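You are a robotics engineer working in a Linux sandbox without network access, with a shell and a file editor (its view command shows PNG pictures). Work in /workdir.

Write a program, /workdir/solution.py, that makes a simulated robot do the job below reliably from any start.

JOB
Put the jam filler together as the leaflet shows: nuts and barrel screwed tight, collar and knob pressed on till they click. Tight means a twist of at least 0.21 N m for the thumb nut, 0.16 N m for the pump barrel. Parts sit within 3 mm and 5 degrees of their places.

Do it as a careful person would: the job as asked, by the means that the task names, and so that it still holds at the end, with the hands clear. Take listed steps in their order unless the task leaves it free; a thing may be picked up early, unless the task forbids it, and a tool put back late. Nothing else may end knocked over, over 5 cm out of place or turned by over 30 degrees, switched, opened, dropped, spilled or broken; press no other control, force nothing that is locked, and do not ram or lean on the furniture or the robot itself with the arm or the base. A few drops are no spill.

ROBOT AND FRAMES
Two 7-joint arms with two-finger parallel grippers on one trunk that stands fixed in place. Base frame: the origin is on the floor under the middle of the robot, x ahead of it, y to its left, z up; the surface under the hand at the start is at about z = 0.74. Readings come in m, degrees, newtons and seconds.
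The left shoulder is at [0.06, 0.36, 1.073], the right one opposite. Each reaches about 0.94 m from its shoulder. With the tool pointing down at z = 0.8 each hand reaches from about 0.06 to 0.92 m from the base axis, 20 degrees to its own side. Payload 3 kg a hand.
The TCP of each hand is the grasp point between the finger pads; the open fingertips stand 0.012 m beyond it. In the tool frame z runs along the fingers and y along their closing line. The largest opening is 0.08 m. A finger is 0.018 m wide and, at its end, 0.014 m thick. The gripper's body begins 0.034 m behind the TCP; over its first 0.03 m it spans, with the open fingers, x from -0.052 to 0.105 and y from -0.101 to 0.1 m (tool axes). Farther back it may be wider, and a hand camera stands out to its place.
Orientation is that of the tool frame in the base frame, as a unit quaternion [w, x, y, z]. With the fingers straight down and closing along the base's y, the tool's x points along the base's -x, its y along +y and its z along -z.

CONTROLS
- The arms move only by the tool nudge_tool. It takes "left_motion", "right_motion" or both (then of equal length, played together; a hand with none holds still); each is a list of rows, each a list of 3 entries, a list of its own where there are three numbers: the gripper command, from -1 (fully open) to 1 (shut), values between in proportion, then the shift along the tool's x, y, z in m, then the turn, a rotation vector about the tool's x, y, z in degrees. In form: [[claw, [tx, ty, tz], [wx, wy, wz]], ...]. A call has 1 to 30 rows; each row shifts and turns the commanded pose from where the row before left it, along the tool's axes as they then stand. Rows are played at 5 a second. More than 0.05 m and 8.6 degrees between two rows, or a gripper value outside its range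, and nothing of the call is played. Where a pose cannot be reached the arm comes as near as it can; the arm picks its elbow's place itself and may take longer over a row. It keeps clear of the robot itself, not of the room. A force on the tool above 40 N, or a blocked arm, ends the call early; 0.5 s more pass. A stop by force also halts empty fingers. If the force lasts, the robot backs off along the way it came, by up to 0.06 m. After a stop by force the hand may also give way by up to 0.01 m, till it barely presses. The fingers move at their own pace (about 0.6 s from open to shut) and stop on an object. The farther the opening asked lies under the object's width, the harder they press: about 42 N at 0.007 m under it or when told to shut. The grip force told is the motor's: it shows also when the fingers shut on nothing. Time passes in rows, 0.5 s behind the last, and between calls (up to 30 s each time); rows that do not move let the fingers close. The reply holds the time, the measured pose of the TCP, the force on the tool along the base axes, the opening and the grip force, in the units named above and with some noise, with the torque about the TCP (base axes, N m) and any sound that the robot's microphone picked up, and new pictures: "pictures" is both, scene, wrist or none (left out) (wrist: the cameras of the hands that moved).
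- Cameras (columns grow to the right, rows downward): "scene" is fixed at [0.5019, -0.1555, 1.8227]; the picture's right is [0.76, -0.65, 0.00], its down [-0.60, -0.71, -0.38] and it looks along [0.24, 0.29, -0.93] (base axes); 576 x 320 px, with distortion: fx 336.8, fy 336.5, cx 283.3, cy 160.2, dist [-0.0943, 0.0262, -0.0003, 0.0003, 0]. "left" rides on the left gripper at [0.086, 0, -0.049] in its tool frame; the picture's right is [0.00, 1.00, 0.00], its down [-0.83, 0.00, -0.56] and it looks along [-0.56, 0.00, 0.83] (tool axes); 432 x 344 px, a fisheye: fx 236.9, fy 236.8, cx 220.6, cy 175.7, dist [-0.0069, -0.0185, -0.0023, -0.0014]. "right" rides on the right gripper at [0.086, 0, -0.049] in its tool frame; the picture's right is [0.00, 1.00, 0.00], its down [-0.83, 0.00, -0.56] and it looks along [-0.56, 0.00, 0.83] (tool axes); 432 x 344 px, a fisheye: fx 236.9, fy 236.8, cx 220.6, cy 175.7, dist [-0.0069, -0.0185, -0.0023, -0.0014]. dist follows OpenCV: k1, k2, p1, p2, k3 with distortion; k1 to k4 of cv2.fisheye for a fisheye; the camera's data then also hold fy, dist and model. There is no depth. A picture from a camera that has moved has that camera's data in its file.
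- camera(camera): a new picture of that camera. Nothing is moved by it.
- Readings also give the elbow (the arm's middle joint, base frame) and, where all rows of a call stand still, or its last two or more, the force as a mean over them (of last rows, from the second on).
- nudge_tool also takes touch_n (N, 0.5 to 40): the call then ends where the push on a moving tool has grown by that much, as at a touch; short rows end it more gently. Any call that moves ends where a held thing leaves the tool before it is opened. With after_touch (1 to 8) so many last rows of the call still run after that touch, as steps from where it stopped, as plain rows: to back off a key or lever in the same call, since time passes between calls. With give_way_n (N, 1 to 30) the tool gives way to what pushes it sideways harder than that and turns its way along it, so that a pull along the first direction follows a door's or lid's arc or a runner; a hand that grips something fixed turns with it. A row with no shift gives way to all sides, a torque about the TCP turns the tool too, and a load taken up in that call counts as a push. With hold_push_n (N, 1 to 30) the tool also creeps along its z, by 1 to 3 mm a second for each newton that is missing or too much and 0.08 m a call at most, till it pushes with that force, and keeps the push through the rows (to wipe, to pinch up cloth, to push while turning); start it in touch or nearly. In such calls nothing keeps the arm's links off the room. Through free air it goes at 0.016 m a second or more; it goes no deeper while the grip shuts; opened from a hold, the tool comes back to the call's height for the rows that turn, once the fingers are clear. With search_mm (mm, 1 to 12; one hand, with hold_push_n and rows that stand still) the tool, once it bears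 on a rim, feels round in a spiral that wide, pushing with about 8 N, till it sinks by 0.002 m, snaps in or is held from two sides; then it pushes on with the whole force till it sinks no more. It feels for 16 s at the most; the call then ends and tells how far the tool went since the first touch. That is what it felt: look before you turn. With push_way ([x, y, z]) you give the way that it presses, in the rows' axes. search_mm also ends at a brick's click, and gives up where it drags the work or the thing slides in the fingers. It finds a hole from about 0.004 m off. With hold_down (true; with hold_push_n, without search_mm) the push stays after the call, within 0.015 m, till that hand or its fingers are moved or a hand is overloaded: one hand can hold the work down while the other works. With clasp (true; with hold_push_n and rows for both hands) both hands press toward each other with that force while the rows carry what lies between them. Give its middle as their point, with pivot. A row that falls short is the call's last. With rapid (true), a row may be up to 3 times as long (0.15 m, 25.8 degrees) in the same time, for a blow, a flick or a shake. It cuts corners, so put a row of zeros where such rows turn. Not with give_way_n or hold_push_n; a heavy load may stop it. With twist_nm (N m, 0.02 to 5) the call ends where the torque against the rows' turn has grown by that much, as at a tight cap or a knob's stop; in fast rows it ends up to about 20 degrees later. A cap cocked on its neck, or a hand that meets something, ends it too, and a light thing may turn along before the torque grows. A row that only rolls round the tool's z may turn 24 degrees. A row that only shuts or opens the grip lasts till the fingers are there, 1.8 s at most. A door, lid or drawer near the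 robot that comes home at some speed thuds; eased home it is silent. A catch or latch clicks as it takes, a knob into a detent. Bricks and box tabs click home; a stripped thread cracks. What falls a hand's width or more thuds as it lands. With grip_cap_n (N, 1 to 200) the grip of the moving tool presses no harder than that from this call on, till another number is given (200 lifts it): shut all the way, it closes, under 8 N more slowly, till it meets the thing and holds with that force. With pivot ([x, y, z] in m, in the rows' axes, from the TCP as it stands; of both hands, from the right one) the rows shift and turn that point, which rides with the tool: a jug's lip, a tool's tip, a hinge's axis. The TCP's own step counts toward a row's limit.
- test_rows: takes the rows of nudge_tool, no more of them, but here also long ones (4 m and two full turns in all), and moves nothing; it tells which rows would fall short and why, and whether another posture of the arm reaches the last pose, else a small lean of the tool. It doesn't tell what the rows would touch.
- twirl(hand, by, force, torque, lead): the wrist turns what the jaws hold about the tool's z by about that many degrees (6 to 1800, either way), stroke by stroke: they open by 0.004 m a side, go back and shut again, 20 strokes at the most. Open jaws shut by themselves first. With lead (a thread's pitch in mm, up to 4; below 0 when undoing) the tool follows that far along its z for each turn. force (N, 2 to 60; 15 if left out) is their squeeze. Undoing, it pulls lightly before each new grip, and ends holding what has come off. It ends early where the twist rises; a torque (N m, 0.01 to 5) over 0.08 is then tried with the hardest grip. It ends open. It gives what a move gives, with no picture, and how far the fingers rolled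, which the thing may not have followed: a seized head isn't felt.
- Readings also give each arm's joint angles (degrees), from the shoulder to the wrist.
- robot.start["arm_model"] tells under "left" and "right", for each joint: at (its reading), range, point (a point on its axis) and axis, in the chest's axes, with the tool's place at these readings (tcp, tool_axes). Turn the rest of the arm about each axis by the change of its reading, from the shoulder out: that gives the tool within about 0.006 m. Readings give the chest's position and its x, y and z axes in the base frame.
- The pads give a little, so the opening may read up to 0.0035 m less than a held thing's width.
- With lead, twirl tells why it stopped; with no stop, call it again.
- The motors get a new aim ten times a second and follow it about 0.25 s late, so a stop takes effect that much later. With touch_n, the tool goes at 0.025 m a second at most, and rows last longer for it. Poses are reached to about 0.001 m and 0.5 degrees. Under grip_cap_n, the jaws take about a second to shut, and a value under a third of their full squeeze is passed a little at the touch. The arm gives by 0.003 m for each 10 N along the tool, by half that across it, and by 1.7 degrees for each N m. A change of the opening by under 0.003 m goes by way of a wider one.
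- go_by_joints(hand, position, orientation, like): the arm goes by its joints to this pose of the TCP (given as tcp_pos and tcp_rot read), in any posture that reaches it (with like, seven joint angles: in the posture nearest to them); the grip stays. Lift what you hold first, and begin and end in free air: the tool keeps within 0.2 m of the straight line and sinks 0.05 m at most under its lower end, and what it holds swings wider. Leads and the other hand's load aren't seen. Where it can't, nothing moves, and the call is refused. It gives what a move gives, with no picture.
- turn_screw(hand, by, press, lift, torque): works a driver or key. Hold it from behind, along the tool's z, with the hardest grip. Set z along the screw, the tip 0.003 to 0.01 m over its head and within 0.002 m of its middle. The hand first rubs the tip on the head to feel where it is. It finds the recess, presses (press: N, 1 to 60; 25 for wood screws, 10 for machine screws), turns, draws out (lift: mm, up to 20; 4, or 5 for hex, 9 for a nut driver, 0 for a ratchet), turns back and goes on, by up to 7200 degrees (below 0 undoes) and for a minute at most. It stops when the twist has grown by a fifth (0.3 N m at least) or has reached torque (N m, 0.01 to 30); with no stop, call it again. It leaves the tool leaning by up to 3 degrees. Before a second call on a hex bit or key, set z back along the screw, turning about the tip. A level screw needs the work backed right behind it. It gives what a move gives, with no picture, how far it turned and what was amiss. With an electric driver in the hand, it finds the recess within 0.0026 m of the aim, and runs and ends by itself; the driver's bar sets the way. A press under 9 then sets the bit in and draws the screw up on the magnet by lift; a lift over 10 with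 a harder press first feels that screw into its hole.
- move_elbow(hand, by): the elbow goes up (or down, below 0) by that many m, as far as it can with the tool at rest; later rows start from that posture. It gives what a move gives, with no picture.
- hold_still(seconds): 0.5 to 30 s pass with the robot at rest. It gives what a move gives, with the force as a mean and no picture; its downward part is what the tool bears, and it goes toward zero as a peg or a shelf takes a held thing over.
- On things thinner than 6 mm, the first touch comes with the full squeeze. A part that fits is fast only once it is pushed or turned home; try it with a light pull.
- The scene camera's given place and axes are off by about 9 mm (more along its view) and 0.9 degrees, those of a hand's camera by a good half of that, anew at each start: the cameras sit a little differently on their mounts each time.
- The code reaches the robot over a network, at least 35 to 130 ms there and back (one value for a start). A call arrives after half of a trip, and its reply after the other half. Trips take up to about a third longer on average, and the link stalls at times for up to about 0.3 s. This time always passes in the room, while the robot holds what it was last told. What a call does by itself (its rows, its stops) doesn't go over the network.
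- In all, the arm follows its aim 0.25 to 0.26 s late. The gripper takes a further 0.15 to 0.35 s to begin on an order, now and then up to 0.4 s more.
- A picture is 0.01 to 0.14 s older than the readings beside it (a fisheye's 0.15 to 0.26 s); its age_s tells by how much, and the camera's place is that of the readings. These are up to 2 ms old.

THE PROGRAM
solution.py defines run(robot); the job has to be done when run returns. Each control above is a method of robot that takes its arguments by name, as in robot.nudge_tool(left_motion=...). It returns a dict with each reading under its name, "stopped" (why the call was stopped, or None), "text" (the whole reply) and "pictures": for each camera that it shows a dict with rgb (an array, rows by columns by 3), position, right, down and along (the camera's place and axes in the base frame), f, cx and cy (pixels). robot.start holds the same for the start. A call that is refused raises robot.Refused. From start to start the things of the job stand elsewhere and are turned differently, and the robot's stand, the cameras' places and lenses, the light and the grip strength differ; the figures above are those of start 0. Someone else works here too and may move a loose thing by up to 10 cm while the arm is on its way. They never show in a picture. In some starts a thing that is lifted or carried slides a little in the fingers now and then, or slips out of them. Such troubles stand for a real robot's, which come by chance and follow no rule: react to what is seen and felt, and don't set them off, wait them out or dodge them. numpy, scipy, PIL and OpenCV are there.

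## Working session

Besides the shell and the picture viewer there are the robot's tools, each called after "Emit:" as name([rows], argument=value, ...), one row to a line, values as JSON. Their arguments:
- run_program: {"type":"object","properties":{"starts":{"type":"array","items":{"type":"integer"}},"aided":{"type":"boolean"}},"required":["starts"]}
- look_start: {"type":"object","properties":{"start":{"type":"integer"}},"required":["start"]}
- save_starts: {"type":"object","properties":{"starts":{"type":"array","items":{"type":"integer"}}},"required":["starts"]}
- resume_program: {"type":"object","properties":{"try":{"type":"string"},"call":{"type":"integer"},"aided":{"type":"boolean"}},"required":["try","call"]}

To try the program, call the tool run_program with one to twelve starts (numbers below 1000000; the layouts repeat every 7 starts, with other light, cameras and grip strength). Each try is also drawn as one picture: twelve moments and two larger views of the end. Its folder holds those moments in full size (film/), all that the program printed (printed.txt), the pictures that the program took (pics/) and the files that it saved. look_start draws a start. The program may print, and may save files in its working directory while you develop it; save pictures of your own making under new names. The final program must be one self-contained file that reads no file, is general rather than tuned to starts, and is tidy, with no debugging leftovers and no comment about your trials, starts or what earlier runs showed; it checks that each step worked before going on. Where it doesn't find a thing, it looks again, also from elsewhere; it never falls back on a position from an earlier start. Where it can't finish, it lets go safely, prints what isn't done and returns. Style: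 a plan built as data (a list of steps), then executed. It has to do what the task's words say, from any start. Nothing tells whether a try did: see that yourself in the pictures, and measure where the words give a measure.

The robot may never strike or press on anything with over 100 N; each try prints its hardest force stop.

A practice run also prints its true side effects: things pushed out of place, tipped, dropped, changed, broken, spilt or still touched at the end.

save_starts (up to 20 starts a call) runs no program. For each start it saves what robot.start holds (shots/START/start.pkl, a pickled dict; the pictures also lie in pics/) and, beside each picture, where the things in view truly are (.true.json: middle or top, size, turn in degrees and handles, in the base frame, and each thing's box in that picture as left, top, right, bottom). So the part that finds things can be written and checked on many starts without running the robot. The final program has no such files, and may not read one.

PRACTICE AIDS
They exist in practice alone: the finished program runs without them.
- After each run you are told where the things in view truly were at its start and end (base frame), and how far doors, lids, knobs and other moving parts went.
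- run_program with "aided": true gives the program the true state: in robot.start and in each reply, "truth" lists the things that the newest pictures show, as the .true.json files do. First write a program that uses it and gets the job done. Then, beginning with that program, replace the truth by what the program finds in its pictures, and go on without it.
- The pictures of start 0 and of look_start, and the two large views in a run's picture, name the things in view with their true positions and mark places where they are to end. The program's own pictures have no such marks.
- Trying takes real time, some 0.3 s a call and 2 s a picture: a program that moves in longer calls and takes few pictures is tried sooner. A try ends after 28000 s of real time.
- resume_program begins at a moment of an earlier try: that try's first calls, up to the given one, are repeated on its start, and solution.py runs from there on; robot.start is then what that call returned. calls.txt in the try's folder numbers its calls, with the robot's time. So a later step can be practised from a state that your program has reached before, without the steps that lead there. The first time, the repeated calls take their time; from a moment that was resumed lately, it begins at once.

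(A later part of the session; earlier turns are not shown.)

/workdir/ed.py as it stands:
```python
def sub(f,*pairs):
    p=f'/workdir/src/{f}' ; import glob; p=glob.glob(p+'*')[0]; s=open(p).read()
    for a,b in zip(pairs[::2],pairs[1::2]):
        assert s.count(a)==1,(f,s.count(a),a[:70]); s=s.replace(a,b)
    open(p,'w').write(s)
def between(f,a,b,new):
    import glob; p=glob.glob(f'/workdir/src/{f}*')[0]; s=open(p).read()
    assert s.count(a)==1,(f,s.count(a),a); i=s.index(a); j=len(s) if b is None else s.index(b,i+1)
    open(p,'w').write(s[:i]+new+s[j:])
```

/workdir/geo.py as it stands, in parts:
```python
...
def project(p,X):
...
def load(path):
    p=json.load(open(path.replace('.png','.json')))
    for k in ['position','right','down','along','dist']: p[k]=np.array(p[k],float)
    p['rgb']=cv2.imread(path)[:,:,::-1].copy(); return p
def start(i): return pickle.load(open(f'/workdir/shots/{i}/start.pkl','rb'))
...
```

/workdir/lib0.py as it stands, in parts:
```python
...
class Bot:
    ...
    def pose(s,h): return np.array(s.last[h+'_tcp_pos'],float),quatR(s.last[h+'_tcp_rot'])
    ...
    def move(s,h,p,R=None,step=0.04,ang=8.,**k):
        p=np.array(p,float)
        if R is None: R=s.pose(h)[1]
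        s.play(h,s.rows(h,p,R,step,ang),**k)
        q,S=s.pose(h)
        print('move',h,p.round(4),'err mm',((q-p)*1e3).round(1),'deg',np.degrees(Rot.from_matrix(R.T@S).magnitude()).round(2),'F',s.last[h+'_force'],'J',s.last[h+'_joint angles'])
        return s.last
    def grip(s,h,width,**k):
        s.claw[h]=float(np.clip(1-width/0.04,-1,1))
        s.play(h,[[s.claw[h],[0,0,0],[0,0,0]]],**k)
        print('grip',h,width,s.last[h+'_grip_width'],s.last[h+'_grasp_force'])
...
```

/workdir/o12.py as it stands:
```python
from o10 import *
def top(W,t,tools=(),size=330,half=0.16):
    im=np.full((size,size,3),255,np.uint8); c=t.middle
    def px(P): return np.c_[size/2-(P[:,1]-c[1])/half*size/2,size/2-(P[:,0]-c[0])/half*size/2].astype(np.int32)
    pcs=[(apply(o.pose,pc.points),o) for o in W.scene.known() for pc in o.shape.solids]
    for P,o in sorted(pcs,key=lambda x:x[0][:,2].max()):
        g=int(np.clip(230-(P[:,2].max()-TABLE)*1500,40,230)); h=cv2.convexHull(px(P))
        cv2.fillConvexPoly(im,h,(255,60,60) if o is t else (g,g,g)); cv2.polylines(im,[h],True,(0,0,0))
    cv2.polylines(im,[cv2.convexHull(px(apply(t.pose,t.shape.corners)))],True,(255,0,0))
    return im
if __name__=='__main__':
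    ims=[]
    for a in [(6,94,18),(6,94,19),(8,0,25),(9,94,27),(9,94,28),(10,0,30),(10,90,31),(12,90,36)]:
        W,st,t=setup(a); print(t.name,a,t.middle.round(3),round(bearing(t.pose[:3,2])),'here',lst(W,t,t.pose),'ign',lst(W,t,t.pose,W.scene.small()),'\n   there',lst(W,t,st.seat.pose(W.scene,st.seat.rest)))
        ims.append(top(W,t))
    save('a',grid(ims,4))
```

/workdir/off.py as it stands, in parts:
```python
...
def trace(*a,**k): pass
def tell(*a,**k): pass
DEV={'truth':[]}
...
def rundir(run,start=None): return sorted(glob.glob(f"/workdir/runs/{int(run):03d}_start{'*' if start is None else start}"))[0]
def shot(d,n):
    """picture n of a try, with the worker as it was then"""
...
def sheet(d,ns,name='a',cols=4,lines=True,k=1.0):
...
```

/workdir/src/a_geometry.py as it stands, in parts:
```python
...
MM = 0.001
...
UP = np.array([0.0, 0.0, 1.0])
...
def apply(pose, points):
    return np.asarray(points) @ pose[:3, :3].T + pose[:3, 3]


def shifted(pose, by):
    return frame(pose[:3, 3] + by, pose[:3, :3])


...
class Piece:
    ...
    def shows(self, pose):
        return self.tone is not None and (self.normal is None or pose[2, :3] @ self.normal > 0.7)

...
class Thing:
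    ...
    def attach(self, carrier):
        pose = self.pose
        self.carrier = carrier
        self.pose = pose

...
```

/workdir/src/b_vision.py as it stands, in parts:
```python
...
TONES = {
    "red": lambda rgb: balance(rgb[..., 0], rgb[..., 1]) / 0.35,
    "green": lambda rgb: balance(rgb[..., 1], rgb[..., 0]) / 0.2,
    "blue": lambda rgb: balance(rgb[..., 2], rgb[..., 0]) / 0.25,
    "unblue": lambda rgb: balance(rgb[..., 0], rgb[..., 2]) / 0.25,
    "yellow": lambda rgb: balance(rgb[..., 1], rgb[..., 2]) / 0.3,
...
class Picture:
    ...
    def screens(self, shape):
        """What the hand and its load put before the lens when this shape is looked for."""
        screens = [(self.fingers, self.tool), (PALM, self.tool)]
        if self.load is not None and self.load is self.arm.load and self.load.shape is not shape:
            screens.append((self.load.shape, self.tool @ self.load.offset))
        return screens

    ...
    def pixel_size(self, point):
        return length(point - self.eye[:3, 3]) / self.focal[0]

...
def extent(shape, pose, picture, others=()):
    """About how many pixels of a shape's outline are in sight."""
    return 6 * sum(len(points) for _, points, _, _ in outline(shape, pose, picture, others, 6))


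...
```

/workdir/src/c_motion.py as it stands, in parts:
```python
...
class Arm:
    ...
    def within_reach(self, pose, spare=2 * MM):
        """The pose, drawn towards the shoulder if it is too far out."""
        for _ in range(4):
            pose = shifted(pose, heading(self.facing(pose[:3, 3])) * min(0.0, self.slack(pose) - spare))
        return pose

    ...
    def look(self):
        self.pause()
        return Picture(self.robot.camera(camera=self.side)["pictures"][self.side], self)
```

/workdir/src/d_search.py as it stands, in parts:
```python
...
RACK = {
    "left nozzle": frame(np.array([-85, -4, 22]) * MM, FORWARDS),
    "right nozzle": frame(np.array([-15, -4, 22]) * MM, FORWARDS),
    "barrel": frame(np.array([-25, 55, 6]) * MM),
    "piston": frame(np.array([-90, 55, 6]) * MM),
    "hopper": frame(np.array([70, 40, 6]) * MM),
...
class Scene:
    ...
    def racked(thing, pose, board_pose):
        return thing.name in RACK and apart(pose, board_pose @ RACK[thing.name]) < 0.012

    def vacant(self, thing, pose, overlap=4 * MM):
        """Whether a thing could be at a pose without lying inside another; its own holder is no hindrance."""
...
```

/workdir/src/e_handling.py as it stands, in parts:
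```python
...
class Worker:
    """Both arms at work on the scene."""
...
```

```bash
cd /workdir; V=1 W=200 ./lg 028 82 valve.ball.into | head -40
```

```text
1228.8 ===== 14 valve ball into the cage
1230.6 MARK 14 call 496
1230.6 choose ball right 0 36.843 -98 30
1235.3 #497 l 13 [ 390.3 458.4 1044. ] y-0.2 t0.4 F 0.7 -0.3 0.2 M -0.01 -0.01 -0.01 w 39.4 0.0 J -26 -36 9 156 6 59 -22
1240.9 #498 r 22 [ 751.2 -179.7 808.9] y112.6 t30.1 F -0.2 0.7 1.1 M 0.0 0.02 0.0 w 30.2 0.1 J 2 53 25 82 -60 62 -58
1242.0 confirm ball q 0.94 pic 105 [ 756.7 -185.8 750. ] yaw -112.8 d [ 3.6 -1.5 0. ] err [-0.3 -0.8 0. ] tyaw -112.0 ttilt 0
1242.9 #501 r 1 [ 755.6 -183.6 811.2] y112.5 t30.1 F 0.5 -0.1 0.3 M -0.01 -0.01 -0.01 w 30.2 0.0 J 2 54 25 82 -60 62 -59
1245.8 #502 r 12 {touch_n: 4} [ 754.5 -181.5 766.4] y112.1 t30.1 F -0.5 0.1 -0.2 M -0.03 0.03 0.04 w 30.2 0.1 J 3 58 23 79 -61 60 -57
1246.9 confirm ball q 0.98 pic 106 [ 756.8 -185.6 750. ] yaw -112.7 d [0.1 0.2 0. ] err [-0.2 -0.6 0. ] tyaw -112.0 ttilt 0
1247.8 #505 r 1 [ 754.9 -182.5 765.2] y112.1 t30.1 F -0.2 -0.6 0.5 M -0.01 -0.02 0.02 w 30.2 0.1 J 3 59 23 79 -61 60 -57
1248.9 #506 r 1 [ 754.9 -182.2 765.6] y112.0 t30.0 F -0.9 1.0 0.4 M 0.04 0.0 0.03 w 16.4 26.2 J 3 59 23 79 -61 60 -57
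1256.2 #507 r 28 [681.1 213.6 899.1] y173.7 t30.2 F 0.2 0.5 -0.3 M -0.01 -0.03 0.03 w 16.4 26.4 J 30 67 35 52 -66 60 -102
1258.6 #510 r 3 [681.1 214.1 869.7] y173.7 t30.2 F -0.4 -0.7 -0.8 M 0.01 0.0 0.03 w 16.4 26.3 J 30 69 34 50 -66 58 -101
1259.7 held ball q 0.86 pic 108 [684.4 213.3 854.1] yaw -51.3 lean [-0.1 -0.2] d [-0.7 -0.2 -0.1] err [ 0.4 -0.6 -0.9] tyaw -51.0 ttilt 0
1259.7 confirm base q 0.85 pic 107 [676.8 170. 740. ] yaw -65.7 d [ 0.2 -0.6 0. ] err [-0.2 -1. 1.8] tyaw -66.0 ttilt 0
1259.7 confirm base q 0.87 pic 108 [677.3 170.2 740. ] yaw -65.8 d [ 0.7 -0.4 0. ] err [ 0.3 -0.8 1.8] tyaw -66.0 ttilt 0
1263.6 #513 r 1 [682.2 214.7 861.5] y174.2 t29.9 F -0.9 0.1 -0.6 M -0.01 0.0 0.0 w 16.4 26.4 J 30 70 34 50 -66 57 -101
1264.3 #514 r 1 [682.2 213.9 852.7] y174.2 t30.0 F -0.9 -0.3 0.7 M -0.02 0.02 0.01 w 16.4 25.6 J 31 71 33 50 -66 57 -101
1265.5 #515 r 3 {touch_n: 2} [681.8 213.9 849.2] y174.4 t29.8 F 0.3 0.1 0.0 M 0.01 -0.01 -0.03 w 16.4 25.8 J 31 72 33 48 -66 57 -102
1265.5 felt [-0.0271 -0.1623 19.5168]
1266.9 #516 r 1 [681.8 213.9 849.3] y174.4 t29.8 F -0.2 -0.3 -0.3 M -0.03 0.02 0.0 w 28.6 0.2 J 31 72 33 48 -66 57 -102
1268.3 #517 r 4 [681.9 212.7 889.3] y174.4 t29.7 F 0.1 0.1 -0.1 M 0.05 0.0 0.01 w 28.6 0.1 J 29 68 37 51 -68 60 -102
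1274.5 #518 r 28 [ 389.8 -458.2 1041.3] y-0.1 t0.3 F 0.1 0.1 -0.2 M 0.04 0.02 0.01 w 28.6 0.1 J -40 -38 22 156 16 60 -29
1277.7 #519 l 13 [660.9 222.3 938.6] y-13.1 t0.0 F -1.7 -0.5 -0.9 M -0.02 0.01 -0.01 w 39.4 0.1 J -10 22 25 111 -12 49 8
1278.7 confirm base q 0.92 pic 109 [676.8 170.6 740. ] yaw -66.4 d [-0.3 0.5 0. ] err [-0.2 -0.4 1.8] tyaw -66.0 ttilt 0
1278.7 mouth 0.71
1278.7 short [0.0]
1278.7 ===== 15 hopper over the cage
1280.3 MARK 15 call 522
1280.3 choose hopper right 0 47.308 -7 10
1285.4 #523 l 13 [ 390.6 458.1 1045.1] y0.2 t0.3 F 0.2 -0.4 -0.8 M 0.01 0.03 -0.01 w 39.4 0.1 J -27 -36 10 156 7 60 -22
1288.6 #524 r 12 [ 680.3 -277.8 875.9] y14.9 t9.7 F -0.1 -0.7 0.5 M 0.0 0.02 0.02 w 18.4 0.0 J -24 29 31 117 -26 30 9
1289.6 confirm hopper q 0.87 pic 110 [ 694.6 -322.3 740. ] yaw -0.5 d [ 0.2 -0.2 0. ] err [-0.4 -0.3 0.1] tyaw -104.0 ttilt 0
1292.7 #527 r 12 {touch_n: 4} [ 681.1 -277.8 830.8] y14.9 t9.8 F -0.2 0.4 -0.5 M -0.01 -0.03 0.01 w 18.4 0.1 J -20 34 26 116 -29 25 12
1293.8 confirm hopper q 0.88 pic 111 [ 694.7 -322.2 740. ] yaw 0.3 d [0. 0.2 0. ] err [-0.3 -0.2 0.1] tyaw -104.0 ttilt 0
1294.7 #530 r 1 [ 683.1 -277. 830.7] y14.4 t9.9 F 0.0 0.7 0.3 M 0.0 0.01 0.02 w 18.4 0.1 J -20 35 26 116 -29 26 12
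1295.7 #531 r 1 [ 683.1 -276.8 830.8] y14.5 t9.9 F 0.2 0.5 0.7 M -0.04 -0.05 0.02 w 3.5 26.0 J -20 35 26 116 -30 26 13
1302.8 #532 r 30 [ 636. 217.8 1016.1] y83.4 t10.2 F 0.2 0.0 -1.0 M 0.05 0.1 0.04 w 3.5 26.3 J 27 62 43 41 -32 77 -31
1304.0 #533 r 3 [640.2 220. 972.4] y83.3 t10.2 F -0.4 0.1 -0.6 M 0.02 0.09 -0.02 w 3.5 26.5 J 27 64 42 44 -32 72 -30
1306.4 #536 r 3 [638.5 218.5 941. ] y83.9 t10.2 F -0.6 -0.1 -1.1 M 0.0 0.09 -0.03 w 3.5 25.7 J 25 65 41 48 -32 68 -30
```

```bash
cd /workdir && grep -c "mouth" runs/02[0-8]_start*/log.txt | grep -v ":0" | wc -l; grep -H "SETBACK.*ball\|DROPPED" runs/02[0-8]_start*/log.txt | grep -v "^runs/027" | cut -c1-170; grep -h "mouth" runs/02[0-8]_start*/log.txt | awk '{print $3}' | sort -n | head -8 | tr '\n' ' '; cat exp/inject.py
```

```text
25
runs/020_start15/log.txt: 274.3 DROPPED left nut [0.7095 0.2734 0.8489]
runs/020_start24/log.txt: 232.7 DROPPED block [0.806  0.409  0.8634]
runs/021_start1/log.txt: 195.6 SETBACK ball the fingers met something on their way to the ball
runs/021_start2/log.txt: 193.4 SETBACK ball the fingers met something on their way to the ball
runs/021_start3/log.txt: 196.9 SETBACK ball the fingers met something on their way to the ball
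runs/021_start4/log.txt: 190.6 SETBACK ball the fingers met something on their way to the ball
runs/021_start6/log.txt: 190.1 SETBACK ball the fingers met something on their way to the ball
runs/023_start26/log.txt:1329.6 SETBACK the ball is not in its seat
runs/023_start26/log.txt:1589.1 SETBACK the ball is not where it was
runs/023_start26/log.txt:1828.5 SETBACK the fingers missed the ball
runs/023_start26/log.txt:1850.3 SETBACK the fingers missed the ball
runs/023_start26/log.txt:1870.0 SETBACK the fingers missed the ball
runs/023_start26/log.txt:1884.8 SETBACK the ball is not where it was
runs/023_start27/log.txt:1410.7 SETBACK the ball is not in its seat
runs/023_start27/log.txt:1767.4 SETBACK no hand can take the ball to its place
runs/023_start27/log.txt:1803.3 SETBACK no hand can take the ball to its place
runs/023_start27/log.txt:1838.4 SETBACK no hand can take the ball to its place
runs/023_start27/log.txt:1873.2 SETBACK no hand can take the ball to its place
runs/023_start27/log.txt:1909.2 SETBACK no hand can take the ball to its place
runs/023_start28/log.txt: 274.6 DROPPED lid [0.6319 0.5498 0.8081]
runs/023_start28/log.txt: 435.2 DROPPED block [ 0.6864 -0.0084  0.9048]
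runs/023_start29/log.txt: 257.2 DROPPED cage [0.7185 0.5558 0.8102]
runs/023_start29/log.txt: 437.0 DROPPED block [0.6856 0.0149 0.9043]
runs/023_start35/log.txt: 659.9 DROPPED block [0.7365 0.2477 0.8595]
runs/023_start35/log.txt:1698.3 SETBACK the ball is not where it was
runs/023_start35/log.txt:1804.8 SETBACK the ball is not in its seat
runs/023_start35/log.txt:2142.5 DROPPED ball [0.7102 0.0956 0.9503]
runs/023_start37/log.txt: 857.1 DROPPED block [0.7189 0.0917 0.8965]
runs/024_start44/log.txt: 244.7 DROPPED block [0.8117 0.3464 0.7867]
runs/024_start46/log.txt: 225.4 DROPPED block [0.6923 0.1791 0.8657]
runs/025_start50/log.txt: 346.0 DROPPED right nozzle [0.6101 0.1057 0.8253]
runs/025_start50/log.txt: 572.5 DROPPED barrel [0.7111 0.1494 0.8973]
runs/025_start50/log.txt: 932.2 DROPPED piston [0.7104 0.1464 0.9752]
runs/025_start51/log.txt: 316.4 DROPPED block [0.6952 0.1731 0.8961]
runs/025_start51/log.txt: 656.8 DROPPED cage [0.6901 0.2103 0.8808]
runs/025_start51/log.txt: 942.8 DROPPED hopper [0.6884 0.2082 0.9318]
runs/025_start51/log.txt:1699.9 DROPPED lid [0.6883 0.2089 0.9791]
runs/025_start52/log.txt: 318.0 DROPPED right nozzle [0.6232 0.1055 0.8222]
runs/025_start52/log.txt: 464.0 DROPPED barrel [0.7211 0.156  0.9023]
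runs/025_start52/log.txt: 739.9 DROPPED piston [0.7178 0.1583 0.9748]
runs/025_start53/log.txt: 203.1 DROPPED block [0.6905 0.1772 0.8963]
runs/025_start53/log.txt: 764.7 DROPPED right nut [0.7228 0.102  0.8865]
runs/025_start53/log.txt:1150.2 DROPPED cage [0.6872 0.2164 0.8808]
runs/025_start53/log.txt:1325.1 DROPPED hopper [0.6898 0.2144 0.9296]
runs/025_start54/log.txt: 353.9 DROPPED left nozzle [0.5864 0.1743 0.825 ]
runs/025_start55/log.txt: 272.8 DROPPED block [0.6902 0.1785 0.8962]
runs/025_start56/log.txt: 363.3 DROPPED left nozzle [0.5854 0.1807 0.8247]
runs/025_start56/log.txt: 754.4 DROPPED barrel [0.7144 0.1477 0.9004]
runs/025_start56/log.txt:1047.9 DROPPED piston [0.7126 0.1469 0.9737]
runs/025_start56/log.txt:1259.4 DROPPED collar [0.7169 0.1466 0.9631]
runs/025_start57/log.txt: 438.5 DROPPED block [0.693  0.1785 0.8954]
runs/025_start58/log.txt: 566.8 DROPPED right nozzle [0.6162 0.0915 0.8252]
runs/025_start58/log.txt: 737.9 DROPPED barrel [0.7119 0.1441 0.8989]
runs/025_start58/log.txt:1017.8 DROPPED piston [0.7112 0.1427 0.9742]
runs/025_start58/log.txt:1475.7 DROPPED collar [0.7119 0.142  0.9641]
runs/025_start58/log.txt:1687.6 DROPPED knob [0.7127 0.1429 0.9727]
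runs/025_start59/log.txt: 251.0 DROPPED block [0.7029 0.1939 0.8964]
runs/025_start59/log.txt: 892.5 DROPPED right nut [0.7419 0.1217 0.8889]
runs/025_start59/log.txt:1274.1 DROPPED cage [0.6179 0.0008 1.0488]
runs/025_start60/log.txt: 351.5 DROPPED left nozzle [0.5807 0.1961 0.8249]
runs/025_start60/log.txt:1855.3 DROPPED barrel [0.7084 0.1483 0.8988]
runs/025_start61/log.txt: 336.8 DROPPED block [0.6937 0.1733 0.8944]
runs/026_start59/log.txt:1684.0 DROPPED ball [0.6377 0.0976 0.8934]
runs/028_start75/log.txt: 337.5 DROPPED left nut [0.7259 0.4996 0.7981]
runs/028_start80/log.txt: 489.9 DROPPED right nut [0.7269 0.4705 0.7725]
runs/028_start84/log.txt: 962.3 DROPPED barrel [0.7698 0.0501 0.8433]
runs/028_start84/log.txt:1824.1 DROPPED piston [ 0.7779 -0.1266  0.8377]
0.63763744 0.6438321 0.6438781 0.65254575 0.65801847 0.6646396 0.6783391 0.68629575 
import os, zlib
_prepare = prepare
T0 = time.time()
def prepare(w, done):
    m = re.search(r'start(\d+)', os.getcwd())
    seed = int(m.group(1)) if m else zlib.crc32(repr((w.left.pose.round(4).tolist(), w.left.force.tolist())).encode())
    rng = DEV['rng'] = np.random.default_rng(seed)
    group = DEV['group'] = 'BC'[seed % 2]
    trace('GROUP', group, os.getcwd(), seed); print('group', group)
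    DEV['limit'] = 2100
    if group == 'B':
        SKIP.extend([4, 5, 13, 14, 15, 16, 17])
        DEV['drops'] = {str(rng.choice(['left nozzle', 'right nozzle'])), 'barrel', 'piston', 'collar', 'knob'}
        DEV['shoves'] = {'collar'}
    else:
        SKIP.extend([6, 7, 8, 9, 10, 11, 12, 17])
        DEV['drops'] = {str(rng.choice(['left nut', 'right nut'])), 'cage', 'hopper', 'lid'}
        DEV['shoves'] = {'cage'} | ({'block'} if rng.random() < 0.5 else set())
        DEV['tumble'] = True
        for n in (4, 5): PLAN[n] = Step(PLAN[n].title, put_in, PLAN[n].seat)
    _prepare(w, done)
_begin = begin
def begin(w, number, title):
    if time.time() - T0 > 5200: raise Stop()
    DEV['n%d' % number] = DEV.get('n%d' % number, 0) + 1
    seat = PLAN[number].seat
    if DEV['n%d' % number] > 5: raise Stop()
    _begin(w, number, title)
    if seat and seat.part in DEV['shoves']:
        DEV['shoves'].remove(seat.part)
        try: w.shove(w.scene[seat.part])
        except Setback as e: trace('SHOVE FAILED', e)
    DEV['force board'] = number == 9
_ways = Worker.ways
def ways(self, thing, *a, **k):
    if DEV.get('force board') and thing.name == 'piston' and DEV['n9'] == 1: return {}
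    return _ways(self, thing, *a, **k)
Worker.ways = ways
_pick = Worker.pick
def pick(self, thing, arm, grip, hold):
    _pick(self, thing, arm, grip, hold)
    rng, seat = DEV['rng'], PLAN[DEV['step']].seat
    DEV['rows'] = None
    if thing.name == 'block' and DEV.pop('tumble', False):
        start = arm.pose
        roll = rng.uniform(55, 80) * (1 if rng.random() < 0.2 else -1)
        at = ground(thing.middle) + rng.uniform(0.1, 0.8) * (self.scene['base'].place - thing.place) + UP * rng.uniform(0.14, 0.17)
        up = arm.within_reach(shifted(start, 0.14 * UP), 0.005)
        over = arm.within_reach(frame(at, start[:3, :3]), 0.005)
        arm.play(arm.line(start, up, 0.025) + arm.line(up, over, 0.03))
        axis = thing.pose[:3, 0]
        arm.play([arm.within_reach(spun(over, a, axis=axis), 0.005) for a in np.linspace(0, roll, 12)[1:]])
        trace('INJECT tumble', roll, at)
        arm.grip(0.08); arm.pause(1); 
        arm.play([arm.within_reach(shifted(spun(over, a, axis=axis), 0.04 * UP * (1 - a / roll)), 0.005) for a in np.linspace(roll, 0, 12)[1:]])
        arm.grip(0)
    elif seat and thing.name == seat.part and thing.name in DEV['drops']:
        DEV['drops'].remove(thing.name); DEV['rows'] = int(rng.integers(4, 16))
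Worker.pick = pick
_call = Arm.call
def call(self, control, **k):
    key = self.side + '_motion'
    if control == 'nudge_tool' and self.load and DEV.get('rows') is not None and len(k) == 1:
        rows, n = k[key], DEV['rows']
        if n < len(rows):
            DEV['rows'] = None
            wide = float(np.clip(1 - (self.opening + 0.008) / 0.04, -1, 1))
            trace('INJECT', self.load.name, 'row', n, 'of', len(rows))
            _call(self, control, **{key: [[wide if i >= n else r[0], *r[1:]] for i, r in enumerate(rows)]})
            _call(self, control, **{key: [[wide, [0, 0, 0], [0, 0, 0]]]})
            return _call(self, control, **{key: [[1, [0, 0, 0], [0, 0, 0]]]})
        DEV['rows'] -= len(rows)
    return _call(self, control, **k)
Arm.call = call
```

```bash
cd /workdir && for s in 26 27; do V=1 W=200 ./lg 023 $s valve.ball.into | head -34 | tail -24; grep "LOST\|LOCATED" runs/023_start$s/log.txt | cut -c1-180 | tail -5; echo; done; V=1 W=200 ./lg 026 59 valve.ball.into | head -30 | tail -24
```

```text
1290.2 #503 r 1 [ 754.2 -181.9 765.3] y113.7 t30.2 F -0.8 0.7 0.2 M 0.01 -0.01 0.01 w 16.5 35.4
1296.1 #504 r 23 [684.1 212.7 898.8] y175.0 t29.8 F -0.2 0.3 -1.1 M 0.02 0.01 0.0 w 16.5 35.1
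1298.5 #507 r 3 [679.7 211.7 868.8] y175.1 t30.3 F 0.2 -0.3 -1.1 M -0.02 0.0 0.0 w 16.5 35.0
1299.5 held ball q 0.96 pic 105 [683.4 210.8 853.7] yaw -49.9 lean [-0.1 -0.2] d [-0.3 -0.5 0.1] err [-0.7 -0.2 -0.3] tyaw -51.0 ttilt 1
1299.5 confirm base q 0.80 pic 104 [677. 167.8 740. ] yaw -64.5 d [-0.1 -0.6 0. ] err [-0. -1.2 1.8] tyaw -65.0 ttilt 0
1299.5 confirm base q 0.80 pic 105 [677.3 168. 740. ] yaw -64.6 d [ 0.3 -0.3 0. ] err [ 0.3 -1. 1.8] tyaw -65.0 ttilt 0
1304.7 #510 r 1 [679.3 211.5 859.9] y175.1 t30.2 F 0.3 -0.1 -0.4 M 0.01 0.0 0.02 w 16.5 34.6
1305.5 #511 r 1 [680.2 211.6 852.1] y175.5 t30.2 F -0.4 0.6 0.1 M -0.06 -0.05 0.02 w 16.5 35.3
1306.7 #512 r 3 {touch_n: 2} [680.9 212.4 850.3] y175.6 t30.1 F 0.0 0.0 -0.5 M -0.01 -0.01 -0.02 w 16.5 34.8
1306.7 felt [-0.2959 0.4401 30.3572]
1307.8 #513 r 1 [681.1 212.4 850.5] y175.6 t29.6 F 1.2 0.1 0.4 M 0.02 -0.01 -0.02 w 28.7 0.0
1309.2 #514 r 4 [681.4 212.6 889.5] y175.6 t29.6 F -0.1 -0.4 0.2 M 0.01 0.0 0.01 w 28.7 0.0
1315.5 #515 r 28 [ 386.7 -459.3 1041.7] y-0.2 t0.3 F 0.3 -0.8 -0.1 M 0.04 0.04 0.0 w 28.7 0.0
1319.1 #516 l 15 [777.8 186.9 916.2] y-13.6 t11.8 F 0.4 0.7 0.1 M 0.02 -0.03 0.01 w 39.3 0.0
1320.2 confirm base q 0.91 pic 106 [676.9 168.7 740. ] yaw -64.7 d [-0.3 0.8 0. ] err [-0.1 -0.3 1.8] tyaw -65.0 ttilt 0
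1320.2 sound ball q 0.00 pic 106 [684.1 211.9 804.7] yaw -64.7 d [ 0. -0. -29.] err [ 0.1 -0.1 -9.3] tyaw -51.0 ttilt 1
1320.2 short []
1322.9 #519 l 8 [738.2 134.1 962. ] y-53.2 t12.2 F 0.8 -0.5 0.3 M 0.01 0.02 0.04 w 39.3 0.0
1324.0 confirm base q 1.00 pic 107 [677.2 168.7 740. ] yaw -64.7 d [ 0.3 -0.1 0. ] err [ 0.2 -0.3 1.8] tyaw -65.0 ttilt 0
1324.0 sound ball q 0.00 pic 107 [684.2 212. 804.7] yaw -64.6 d [ 0. -0. -29.] err [ 0.2 -0. -9.3] tyaw -51.0 ttilt 1
1324.0 short []
1328.5 #522 l 14 [774.4 239. 914.1] y16.3 t11.9 F 0.9 -0.3 0.0 M -0.01 0.03 -0.02 w 39.3 0.0
1329.6 confirm base q 0.88 pic 108 [676.7 168.8 740. ] yaw -64.7 d [-0.3 0.1 0. ] err [-0.3 -0.2 1.8] tyaw -65.0 ttilt 0
1329.6 sound ball q 0.00 pic 108 [684.1 212. 804.7] yaw -64.6 d [ 0. 0. -29.] err [ 0.1 0. -9.3] tyaw -51.0 ttilt 1
1645.5 LOST ball 155 [ 0.766 -0.2    0.74 ] [([0.684, 0.212, 0.823], -51.0, 1)]
1671.3 LOST ball 158 [0.766 0.05  0.74 ] [([0.684, 0.212, 0.823], -51.0, 1)]
1722.1 LOST ball 167 [0.766 0.3   0.74 ] [([0.684, 0.212, 0.823], -51.0, 1)]
1758.3 LOST ball 173 [0.766 0.55  0.74 ] [([0.684, 0.212, 0.823], -51.0, 1)]
1808.4    LOCATED ball q 0.52 pic 173 [ 750.4 -188.9  754.5] yaw 46.9 lean [-0.  0.] d  err [  66.4 -400.9  -59.5] tyaw -51.0 ttilt 1

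1366.6 #504 r 1 [ 760.5 -193.6 766.7] y107.3 t30.1 F -0.5 -0.8 -0.7 M 0.02 0.03 0.01 w 29.5 0.1
1367.4 #505 r 1 [ 760. -194.9 765.4] y107.2 t30.1 F -0.4 0.1 0.0 M -0.03 0.01 0.04 w 29.5 0.1
1368.7 #506 r 1 [ 760.4 -194.5 765.7] y107.3 t30.1 F -0.4 0.3 0.6 M 0.03 0.0 -0.02 w 16.4 40.4
1374.4 #507 r 23 [683.9 219.2 901. ] y166.8 t30.1 F 0.1 0.0 0.0 M -0.02 0.04 0.02 w 16.4 39.7
1377.1 #510 r 3 [681.6 218.7 869.5] y166.9 t30.0 F -0.1 -0.8 0.2 M -0.01 0.0 -0.02 w 16.4 39.7
1378.2 held ball q 0.87 pic 110 [686. 217.6 854.5] yaw -58.1 lean [-0.1 -0. ] d [ 1.1 -0.3 0.6] err [ 0. -0.4 0.5] tyaw -57.0 ttilt 1
1378.2 confirm base q 0.85 pic 109 [672.7 175.3 740. ] yaw -72.6 d [0.4 0.1 0. ] err [-0.3 1.3 1.8] tyaw -72.0 ttilt 0
1378.2 confirm base q 0.85 pic 110 [672.9 175.1 740. ] yaw -72.6 d [ 0.5 -0.1 0. ] err [-0.1 1.1 1.8] tyaw -72.0 ttilt 0
1383.1 #513 r 1 [682.1 217.2 860. ] y167.4 t30.0 F 0.7 0.0 0.0 M 0.0 0.0 -0.02 w 16.4 39.5
1383.9 #514 r 1 [680.5 217.8 852.4] y167.4 t30.0 F -1.6 -0.9 0.5 M 0.02 0.02 0.0 w 16.4 39.9
1384.8 #515 r 1 [681.6 217.1 851.9] y167.4 t30.0 F 0.5 -0.1 -0.6 M -0.02 0.01 0.04 w 16.4 40.1
1385.6 #516 r 1 [681.9 218.3 851.1] y167.4 t30.0 F -0.5 0.9 -0.3 M 0.0 0.0 -0.02 w 16.4 40.6
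1386.6 #517 r 2 {touch_n: 2} [681.3 218.3 849.4] y167.4 t30.0 F 0.6 0.4 -0.3 M -0.01 -0.02 -0.01 w 16.4 39.9
1386.6 felt [-0.3132 -0.1463 29.5527]
1388.3 #518 r 1 [681.3 218.3 849.4] y167.4 t30.0 F 0.0 0.3 -0.2 M -0.02 -0.02 0.03 w 28.5 0.1
1389.8 #519 r 4 [681.2 217.6 888.8] y167.4 t29.9 F 0.9 -0.4 -0.6 M 0.01 -0.02 -0.02 w 28.5 0.0
1395.9 #520 r 27 [ 388.6 -459.8 1042.1] y0.0 t0.2 F 0.7 0.3 0.2 M -0.02 0.02 0.02 w 28.5 0.1
1399.7 #521 l 15 [779.5 195.5 915.1] y-13.0 t11.8 F 0.7 -0.4 0.7 M 0.03 -0.01 -0.02 w 39.1 0.0
1400.8 confirm base q 0.94 pic 111 [672.7 176.6 740. ] yaw -73.1 d [-0.1 1.4 0. ] err [-0.3 2.6 1.8] tyaw -72.0 ttilt 0
1400.8 sound ball q 0.00 pic 111 [686.1 218.3 804.7] yaw -73.1 d [ -0. -0. -29.] err [ 0.1 2.3 -9.3] tyaw -55.0 ttilt 10
1400.8 short []
1403.9 #524 l 8 [741.6 143.8 963. ] y-52.8 t12.0 F -0.3 0.2 -0.5 M 0.01 0.02 -0.03 w 39.1 0.2
1405.0 confirm base q 0.98 pic 112 [673.1 175.7 740. ] yaw -72.6 d [ 0.5 -0.9 0. ] err [0.1 1.7 1.8] tyaw -72.0 ttilt 0
1405.0 sound ball q 0.00 pic 112 [686.1 217.7 804.7] yaw -72.7 d [ -0. 0. -29.] err [ 0.1 1.7 -9.3] tyaw -55.0 ttilt 10
1505.1 LOST ball 126 [0.768 0.3   0.74 ] [([0.686, 0.216, 0.823], -55.0, 10)]
1578.1 LOST ball 138 [0.768 0.05  0.74 ] [([0.686, 0.216, 0.823], -55.0, 10)]
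1658.3 LOST ball 150 [0.768 0.55  0.74 ] [([0.686, 0.216, 0.823], -55.0, 10)]
1731.5 LOST ball 162 [ 0.768 -0.2    0.74 ] [([0.686, 0.216, 0.823], -55.0, 10)]
1767.4    LOCATED ball q 0.50 pic 162 [968.4 470.1 739.3] yaw -176.6 lean [ 0. -0.] d  err [282.4 254.1 -74.7] tyaw -55.0 ttilt 10

1679.7 #683 r 14 [634.2 97.7 899.6] y31.4 t16.2 F -0.4 0.9 -0.4 M 0.0 -0.01 -0.01 w 0.0 18.8 J 164 -88 -91 90 -98 76 44 right hand out of reach, approached as far as the arm can: row 6 (row 6: joint 1
1680.7 #684 r 10 [636.5 96.6 900.9] y30.9 t16.0 F -0.4 -1.0 0.5 M -0.01 0.0 -0.04 w 0.0 18.7 J 164 -88 -91 90 -98 76 44 right hand out of reach, approached as far as the arm can: row 2 (row 2: joint 1
1680.7 SETBACK the right hand did not arrive (out of reach)
1680.7 ===== 14 valve ball into the cage
1681.8 MARK 14 call 685
1684.0 DROPPED ball [0.6377 0.0976 0.8934]
1685.6 #688 r 1 [636.4 96.6 900.8] y30.9 t16.0 F 0.1 -0.3 0.8 M -0.02 0.02 0.01 w 12.2 0.0 J 164 -88 -91 90 -98 76 44 stops so far: 3, the hardest at 54 N
1687.2 #689 r 4 [637.1 96.2 940.6] y30.9 t16.0 F -0.9 0.0 -0.6 M 0.0 0.01 -0.01 w 12.2 0.0 J 164 -82 -91 90 -92 76 44 stops so far: 3, the hardest at 54 N
1692.4 #690 r 19 [ 391.1 -460.6 1038.7] y-0.2 t0.3 F 0.1 0.4 -0.4 M -0.01 0.03 0.0 w 12.2 0.0 J 59 -82 -60 150 -60 97 34 stops so far: 3, the hardest at 54 N
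1695.8 #691 l 13 [577.3 123.3 915.3] y-24.5 t0.2 F -0.8 0.4 -0.3 M 0.01 0.01 -0.02 w 38.9 0.1 J 9 16 15 123 -6 42 4 stops so far: 3, the hardest at 54 N
1700.5 #694 l 14 [613.6 179.9 905.9] y-104.3 t14.6 F 0.6 0.0 -0.2 M -0.03 0.0 -0.03 w 38.9 0.1 J -9 17 26 131 -14 20 -77 stops so far: 3, the hardest at 54 N
1706.4 #697 l 20 [544.5 78.3 900.1] y35.6 t15.0 F -0.2 -0.2 0.6 M 0.0 -0.01 0.01 w 38.9 0.0 J 32 13 -2 136 -5 17 70 stops so far: 3, the hardest at 54 N
1707.5 LOST ball 0 [0.6377 0.0976 0.74 ] [([0.748, -0.168, 0.759], -91.0, 0)]
1707.5 confirm base q 0.38 pic 0 [699.5 201.6 740. ] yaw -72.1 d [13.5 15.4 0. ] err [-1.5 1.6 1.8] tyaw -75.0 ttilt 0
1707.5 confirm base q 0.23 pic 1 [689.4 201.7 740. ] yaw -66.2 d [ 3.5 15.5 0. ] err [-11.6 1.7 1.8] tyaw -75.0 ttilt 0
1707.5 confirm base q 0.73 pic 2 [703.1 200.3 740. ] yaw -75.1 d [17.1 14.1 0. ] err [2.1 0.3 1.8] tyaw -75.0 ttilt 0
1707.5 confirm collar q 0.96 pic 0 [587.8 -3.3 740. ] yaw 50.1 d [-0.5 -0.2 0. ] err [-0.2 -0.3 -0. ] tyaw -99.0 ttilt 0
1707.5 confirm collar q 0.97 pic 2 [587.6 -3.1 740. ] yaw 50.3 d [-0.2 0.2 0. ] err [-0.4 -0.1 -0. ] tyaw -99.0 ttilt 0
1707.5 confirm knob q 1.00 pic 2 [ 618.4 -106.3 740. ] yaw 54.8 d [-0.7 2.4 0. ] err [-0.6 1.7 0.4] tyaw -101.0 ttilt 0
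1717.7 #700 l 14 [ 389.2 461.8 1040.4] y-0.1 t0.5 F 0.7 -0.3 -0.3 M -0.02 -0.02 -0.02 w 38.9 0.0 J 4 -37 -20 156 -14 60 -6 stops so far: 3, the hardest at 54 N
1722.1 #701 r 15 [ 740. -166.7 842.3] y15.9 t0.3 F 0.8 0.3 0.5 M 0.02 0.01 -0.02 w 12.2 0.0 J 147 -80 -102 83 -79 79 32 stops so far: 3, the hardest at 54 N
1727.2 #704 r 15 [ 387.5 -458.8 1043.9] y0.2 t0.4 F -0.4 0.8 -0.1 M 0.0 0.04 0.0 w 12.2 0.0 J 59 -81 -59 150 -58 97 34 stops so far: 3, the hardest at 54 N
1731.3 #705 r 17 [ 730.2 -176.1 839.9] y95.7 t15.2 F -0.5 -0.2 -0.1 M -0.02 -0.01 0.01 w 12.2 0.2 J 136 -82 -102 99 -94 66 -39 stops so far: 3, the hardest at 54 N
1737.4 #708 r 17 [ 389.6 -460.7 1042. ] y-0.3 t0.3 F -0.5 -0.3 -0.1 M -0.01 -0.01 -0.01 w 12.2 0.0 J 56 -77 -59 151 -56 93 32 stops so far: 3, the hardest at 54 N
```

```bash
cd /workdir && sed -n '30,80p' off.py; cat o13.py | head -30
```

```text
    return im
def flat(x,y,yaw,z=0.74): return frame([x,y,z],turn(UP*yaw))
def show(p): return f"{(p[:3,3]*1e3).round(2)} yaw {bearing(p[:3,0]):.2f} lean {swing(UP,p[:3,2])[:2].round(2)}"
def truths(s):
    T={}
    for f in sorted(glob.glob(f'/workdir/shots/{s%7}/pics/*.true.json')+glob.glob(f'/workdir/shots/{s%7+7}/pics/*.true.json')):
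        for t in json.load(open(f))['things']: T[(t['name'],tuple(t['centre']))]=t
    return list(T.values())
KIND={'filler base':'base','pump block':'block','jam nozzle':'nozzle','valve cage':'cage','valve ball':'ball','jam hopper':'hopper','hopper lid':'lid','piston':'piston','thumb nut':'nut','pump barrel':'barrel','barrel collar':'collar','pump knob':'knob','draining board':'board'}
def terr(thing,T):
    c=[t for t in T if KIND.get(t['name'])==thing.kind]
    if not c or not thing.known: return None
    t=min(c,key=lambda t:length(t['centre']-thing.middle)); return (thing.middle-t['centre'])*1e3,t
class FakeRobot:
    def __init__(s,i): s.start=pk(f'/workdir/shots/{i}/start.pkl')
def rundir(run,start=None): return sorted(glob.glob(f"/workdir/runs/{int(run):03d}_start{'*' if start is None else start}"))[0]
def shot(d,n):
    """picture n of a try, with the worker as it was then"""
    s=pk(f'{d}/p{n}.pkl'); W=Worker(FakeRobot(0)); st=s['state']
    by={**W.scene.things,'left':W.left,'right':W.right,None:None}
    for k,(c,o,f) in st['things'].items():
        t=W.scene[k]; t.carrier,t.offset,t.fitted=by[c],None if o is None else np.array(o),f
    for a in W.arms:
        m,a.claw,l=st['arms'][a.side]; a.mount,a.load=np.array(m),by[l]
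    W.scene.front=st['front']
    arm=by[s['side']]; arm.pose,arm.opening=s['pose'],s['opening']
    data={**s['data'],'rgb':cv2.imdecode(s['data']['rgb'],1)}
    p=Picture(data,arm); p.raw=data['rgb']; p.truth=s['truth']; p.W=W; p.number=n
    return p
def sheet(d,ns,name='a',cols=4,lines=True,k=1.0):
    ims=[]
    for n in ns:
        p=shot(d,n); sc=p.W.scene; im=cv2.resize(np.ascontiguousarray(p.raw[::-1,::-1]),None,fx=k,fy=k,interpolation=cv2.INTER_CUBIC)
        if lines:
            for t in sc.known():
                for _,X,px,_n in outline(t.shape,t.pose,p,sc.screens(t),4):
                    for q in (np.array([431,343])-px+.5)*k-.5: cv2.circle(im,tuple((q*16).astype(int)),8,(0,255,255),-1,cv2.LINE_AA,4)
        cv2.putText(im,str(n),(4,16),0,0.6,(255,255,0),2); ims.append(im)
    save(name,grid(ims,cols))
from o12 import *
import ast
def last_state(run,s,step):
    d=rundir(run,s); st=ast.literal_eval(open(f'{d}/state_{step}.txt').read()); W=Worker(FakeRobot(0))
    by={**W.scene.things,'left':W.left,'right':W.right,None:None}
    for k,(c,o,f) in st['things'].items():
        t=W.scene[k]; t.carrier,t.offset,t.fitted=by[c],None if o is None else np.array(o),f
    W.scene.front=st['front']
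    for a in W.arms: a.pose=a.rest
    return W
CASES=[(50,10,'piston'),(52,10,'piston'),(54,6,'left nozzle'),(56,11,'collar'),(53,15,'hopper'),(60,6,'left nozzle')]
if __name__=='__main__':
    ims=[]
    for s,step,n in CASES:
        W=last_state(25,s,step); t=W.scene[n]
        if not t.known: print(s,'unknown'); continue
        print(s,n,t.middle.round(3),round(tilt_of(t.pose)),t.carrier)
        ims.append(top(W,t,size=420,half=0.2))
    save('a',grid(ims,3))
```

```bash
cd /workdir && cat > exp/ball.py <<'E'
import os, zlib
_prepare = prepare
def prepare(w, done):
    m = re.search(r'start(\d+)', os.getcwd())
    seed = int(m.group(1)) if m else zlib.crc32(repr(w.left.pose.round(5).tolist()).encode())
    DEV['rng'] = np.random.default_rng(seed); DEV['fresh'] = True
    trace('CWD', os.getcwd(), seed)
    DEV['limit'] = 1500
    _prepare(w, done)
_let_go = Worker.let_go
def let_go(arm, play=6 * MM, way=0.04 * UP):
    if arm.load and arm.load.name == 'ball':
        arm.look(); tell(arm, 'ball', 'cage')
        arm.grip(arm.opening + 2 * play)
        arm.load.attach(None); arm.load = None
        arm.look(); tell(arm, 'ball', 'cage')
        arm.move(arm.within_reach(shifted(arm.pose, way), MM), 0.012)
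        arm.look(); tell(arm, 'ball', 'cage')
    else: _let_go(arm, play, way)
Worker.let_go = staticmethod(let_go)
E
grep -h "GROUP" runs/025_start5[01]/log.txt; python3 - <<'E'
from off import *
sheet(rundir(28,82),[105,106,107,108,109,110],cols=3,lines=False)
E
```

```text
   0.0 GROUP B /workdir/runs/025_start50 50
   0.0 GROUP C /workdir/runs/025_start51 51
```

View /workdir/tmp/a.png

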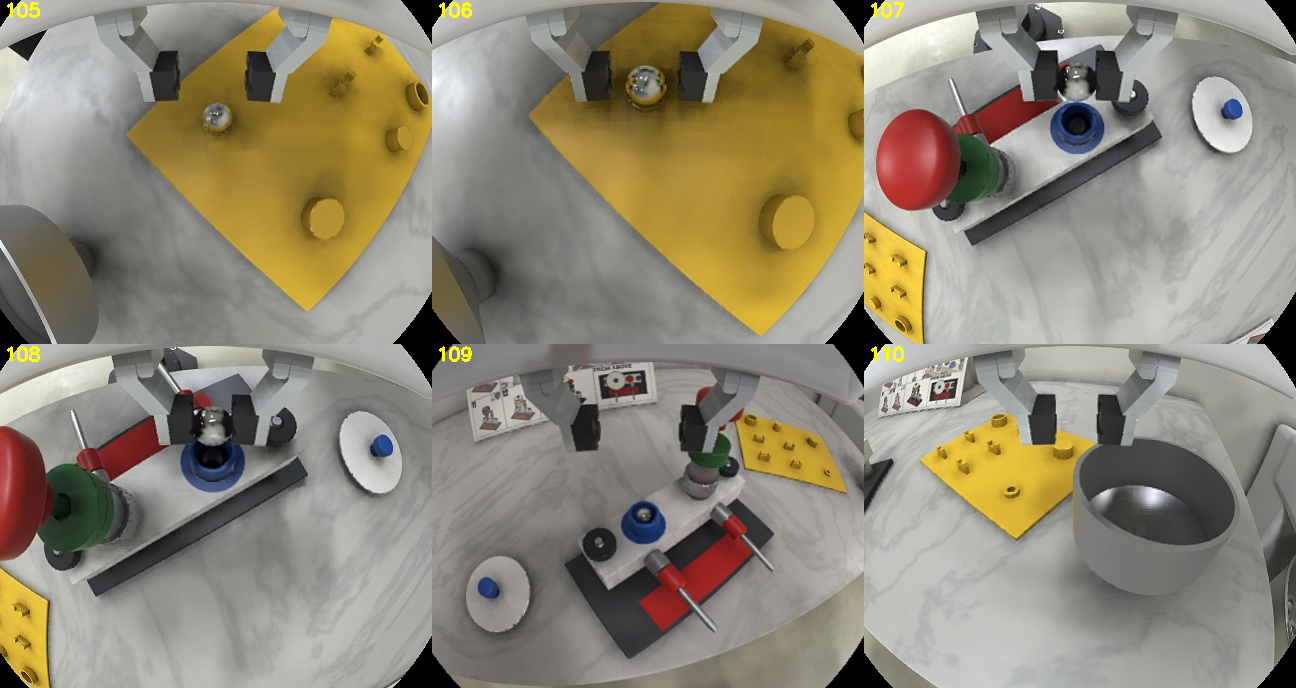

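```bash
cd /workdir && python3 - <<'E'
from ed import sub
sub('d_','''    def weigh(self, thing, pose, pictures):''','''    @staticmethod
    def is_board(shape, pose, pictures):
        """Whether an outline is filled with the board's colour, as those of its pegs and cups are."""
        middles = apply(pose, [piece.middle for piece in shape.solids])
        colours = np.vstack([picture.colours(picture.project(middles)[None])[0] for picture in pictures])
        return np.mean(TONES["yellow"](colours) > 0.7) > 0.8

    def weigh(self, thing, pose, pictures):''',
'''        return merit * self.vacant(thing, pose), pose''','''        return merit * (self.vacant(thing, pose) and not self.is_board(shape, pose, pictures)), pose''')
E
cat > o16.py <<'E'
from off import *
import collections
res=collections.defaultdict(list)
for s in range(74,86):
    d=rundir(28,s); N=len(glob.glob(d+'/p*.pkl'))
    for n in range(9,N):
        p=shot(d,n); sc=p.W.scene
        if not sc['board'].known: continue
        for name in RACK:
            t=sc[name]; home=sc['board'].pose@RACK[name]
            if not t.known: continue
            there=sc.racked(t,t.pose,sc['board'].pose)
            pose=t.pose if there else home
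            if name=='ball' and not there: pose=shifted(home,-0.008*UP)
            mid=apply(pose,t.shape.middle)
            if not p.shows(p.project(mid),30) or p.pixel_size(mid)>1.3*MM: continue
            if extent(t.shape,pose,p,sc.screens(t,sc['board']))<0.8*extent(t.shape,pose,p,()) or extent(t.shape,pose,p,())<30: continue
            m=apply(pose,[q.middle for q in t.shape.solids]); y=TONES['yellow'](p.colours(p.project(m)[None])[0])
            res[name,there].append(y.min())
for k,v in sorted(res.items()): print(k,len(v),np.percentile(v,[0,5,25,50,75,95,100]).round(2))
E
python3 o16.py
```

```text
('ball', False) 16 [0.39 0.85 1.12 1.4  1.6  1.86 1.88]
('ball', True) 74 [-0.03 -0.01  0.03  0.05  0.08  0.2   0.42]
('barrel', False) 40 [-0.03 -0.02 -0.    0.01  0.03  0.15  1.31]
('barrel', True) 54 [-0.02 -0.02  0.03  0.18  0.26  0.59  0.72]
('hopper', False) 55 [-0.07 -0.02  0.01  0.03  0.06  1.46  1.47]
('hopper', True) 47 [-0.09 -0.07  0.01  0.08  0.11  0.2   0.33]
('left nozzle', False) 134 [-0.13 -0.03  1.29  1.43  1.49  1.55  1.58]
('left nozzle', True) 121 [-0.07 -0.07 -0.01  0.05  0.1   0.18  1.23]
('piston', False) 7 [-0.07 -0.05 -0.02  0.01  0.02  0.19  0.26]
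('piston', True) 113 [-0.06 -0.03  0.01  0.06  0.11  0.17  0.22]
('right nozzle', False) 73 [-0.09 -0.03  1.27  1.4   1.46  1.54  1.56]
('right nozzle', True) 71 [-0.06 -0.04  0.02  0.07  0.16  0.24  0.63]
```

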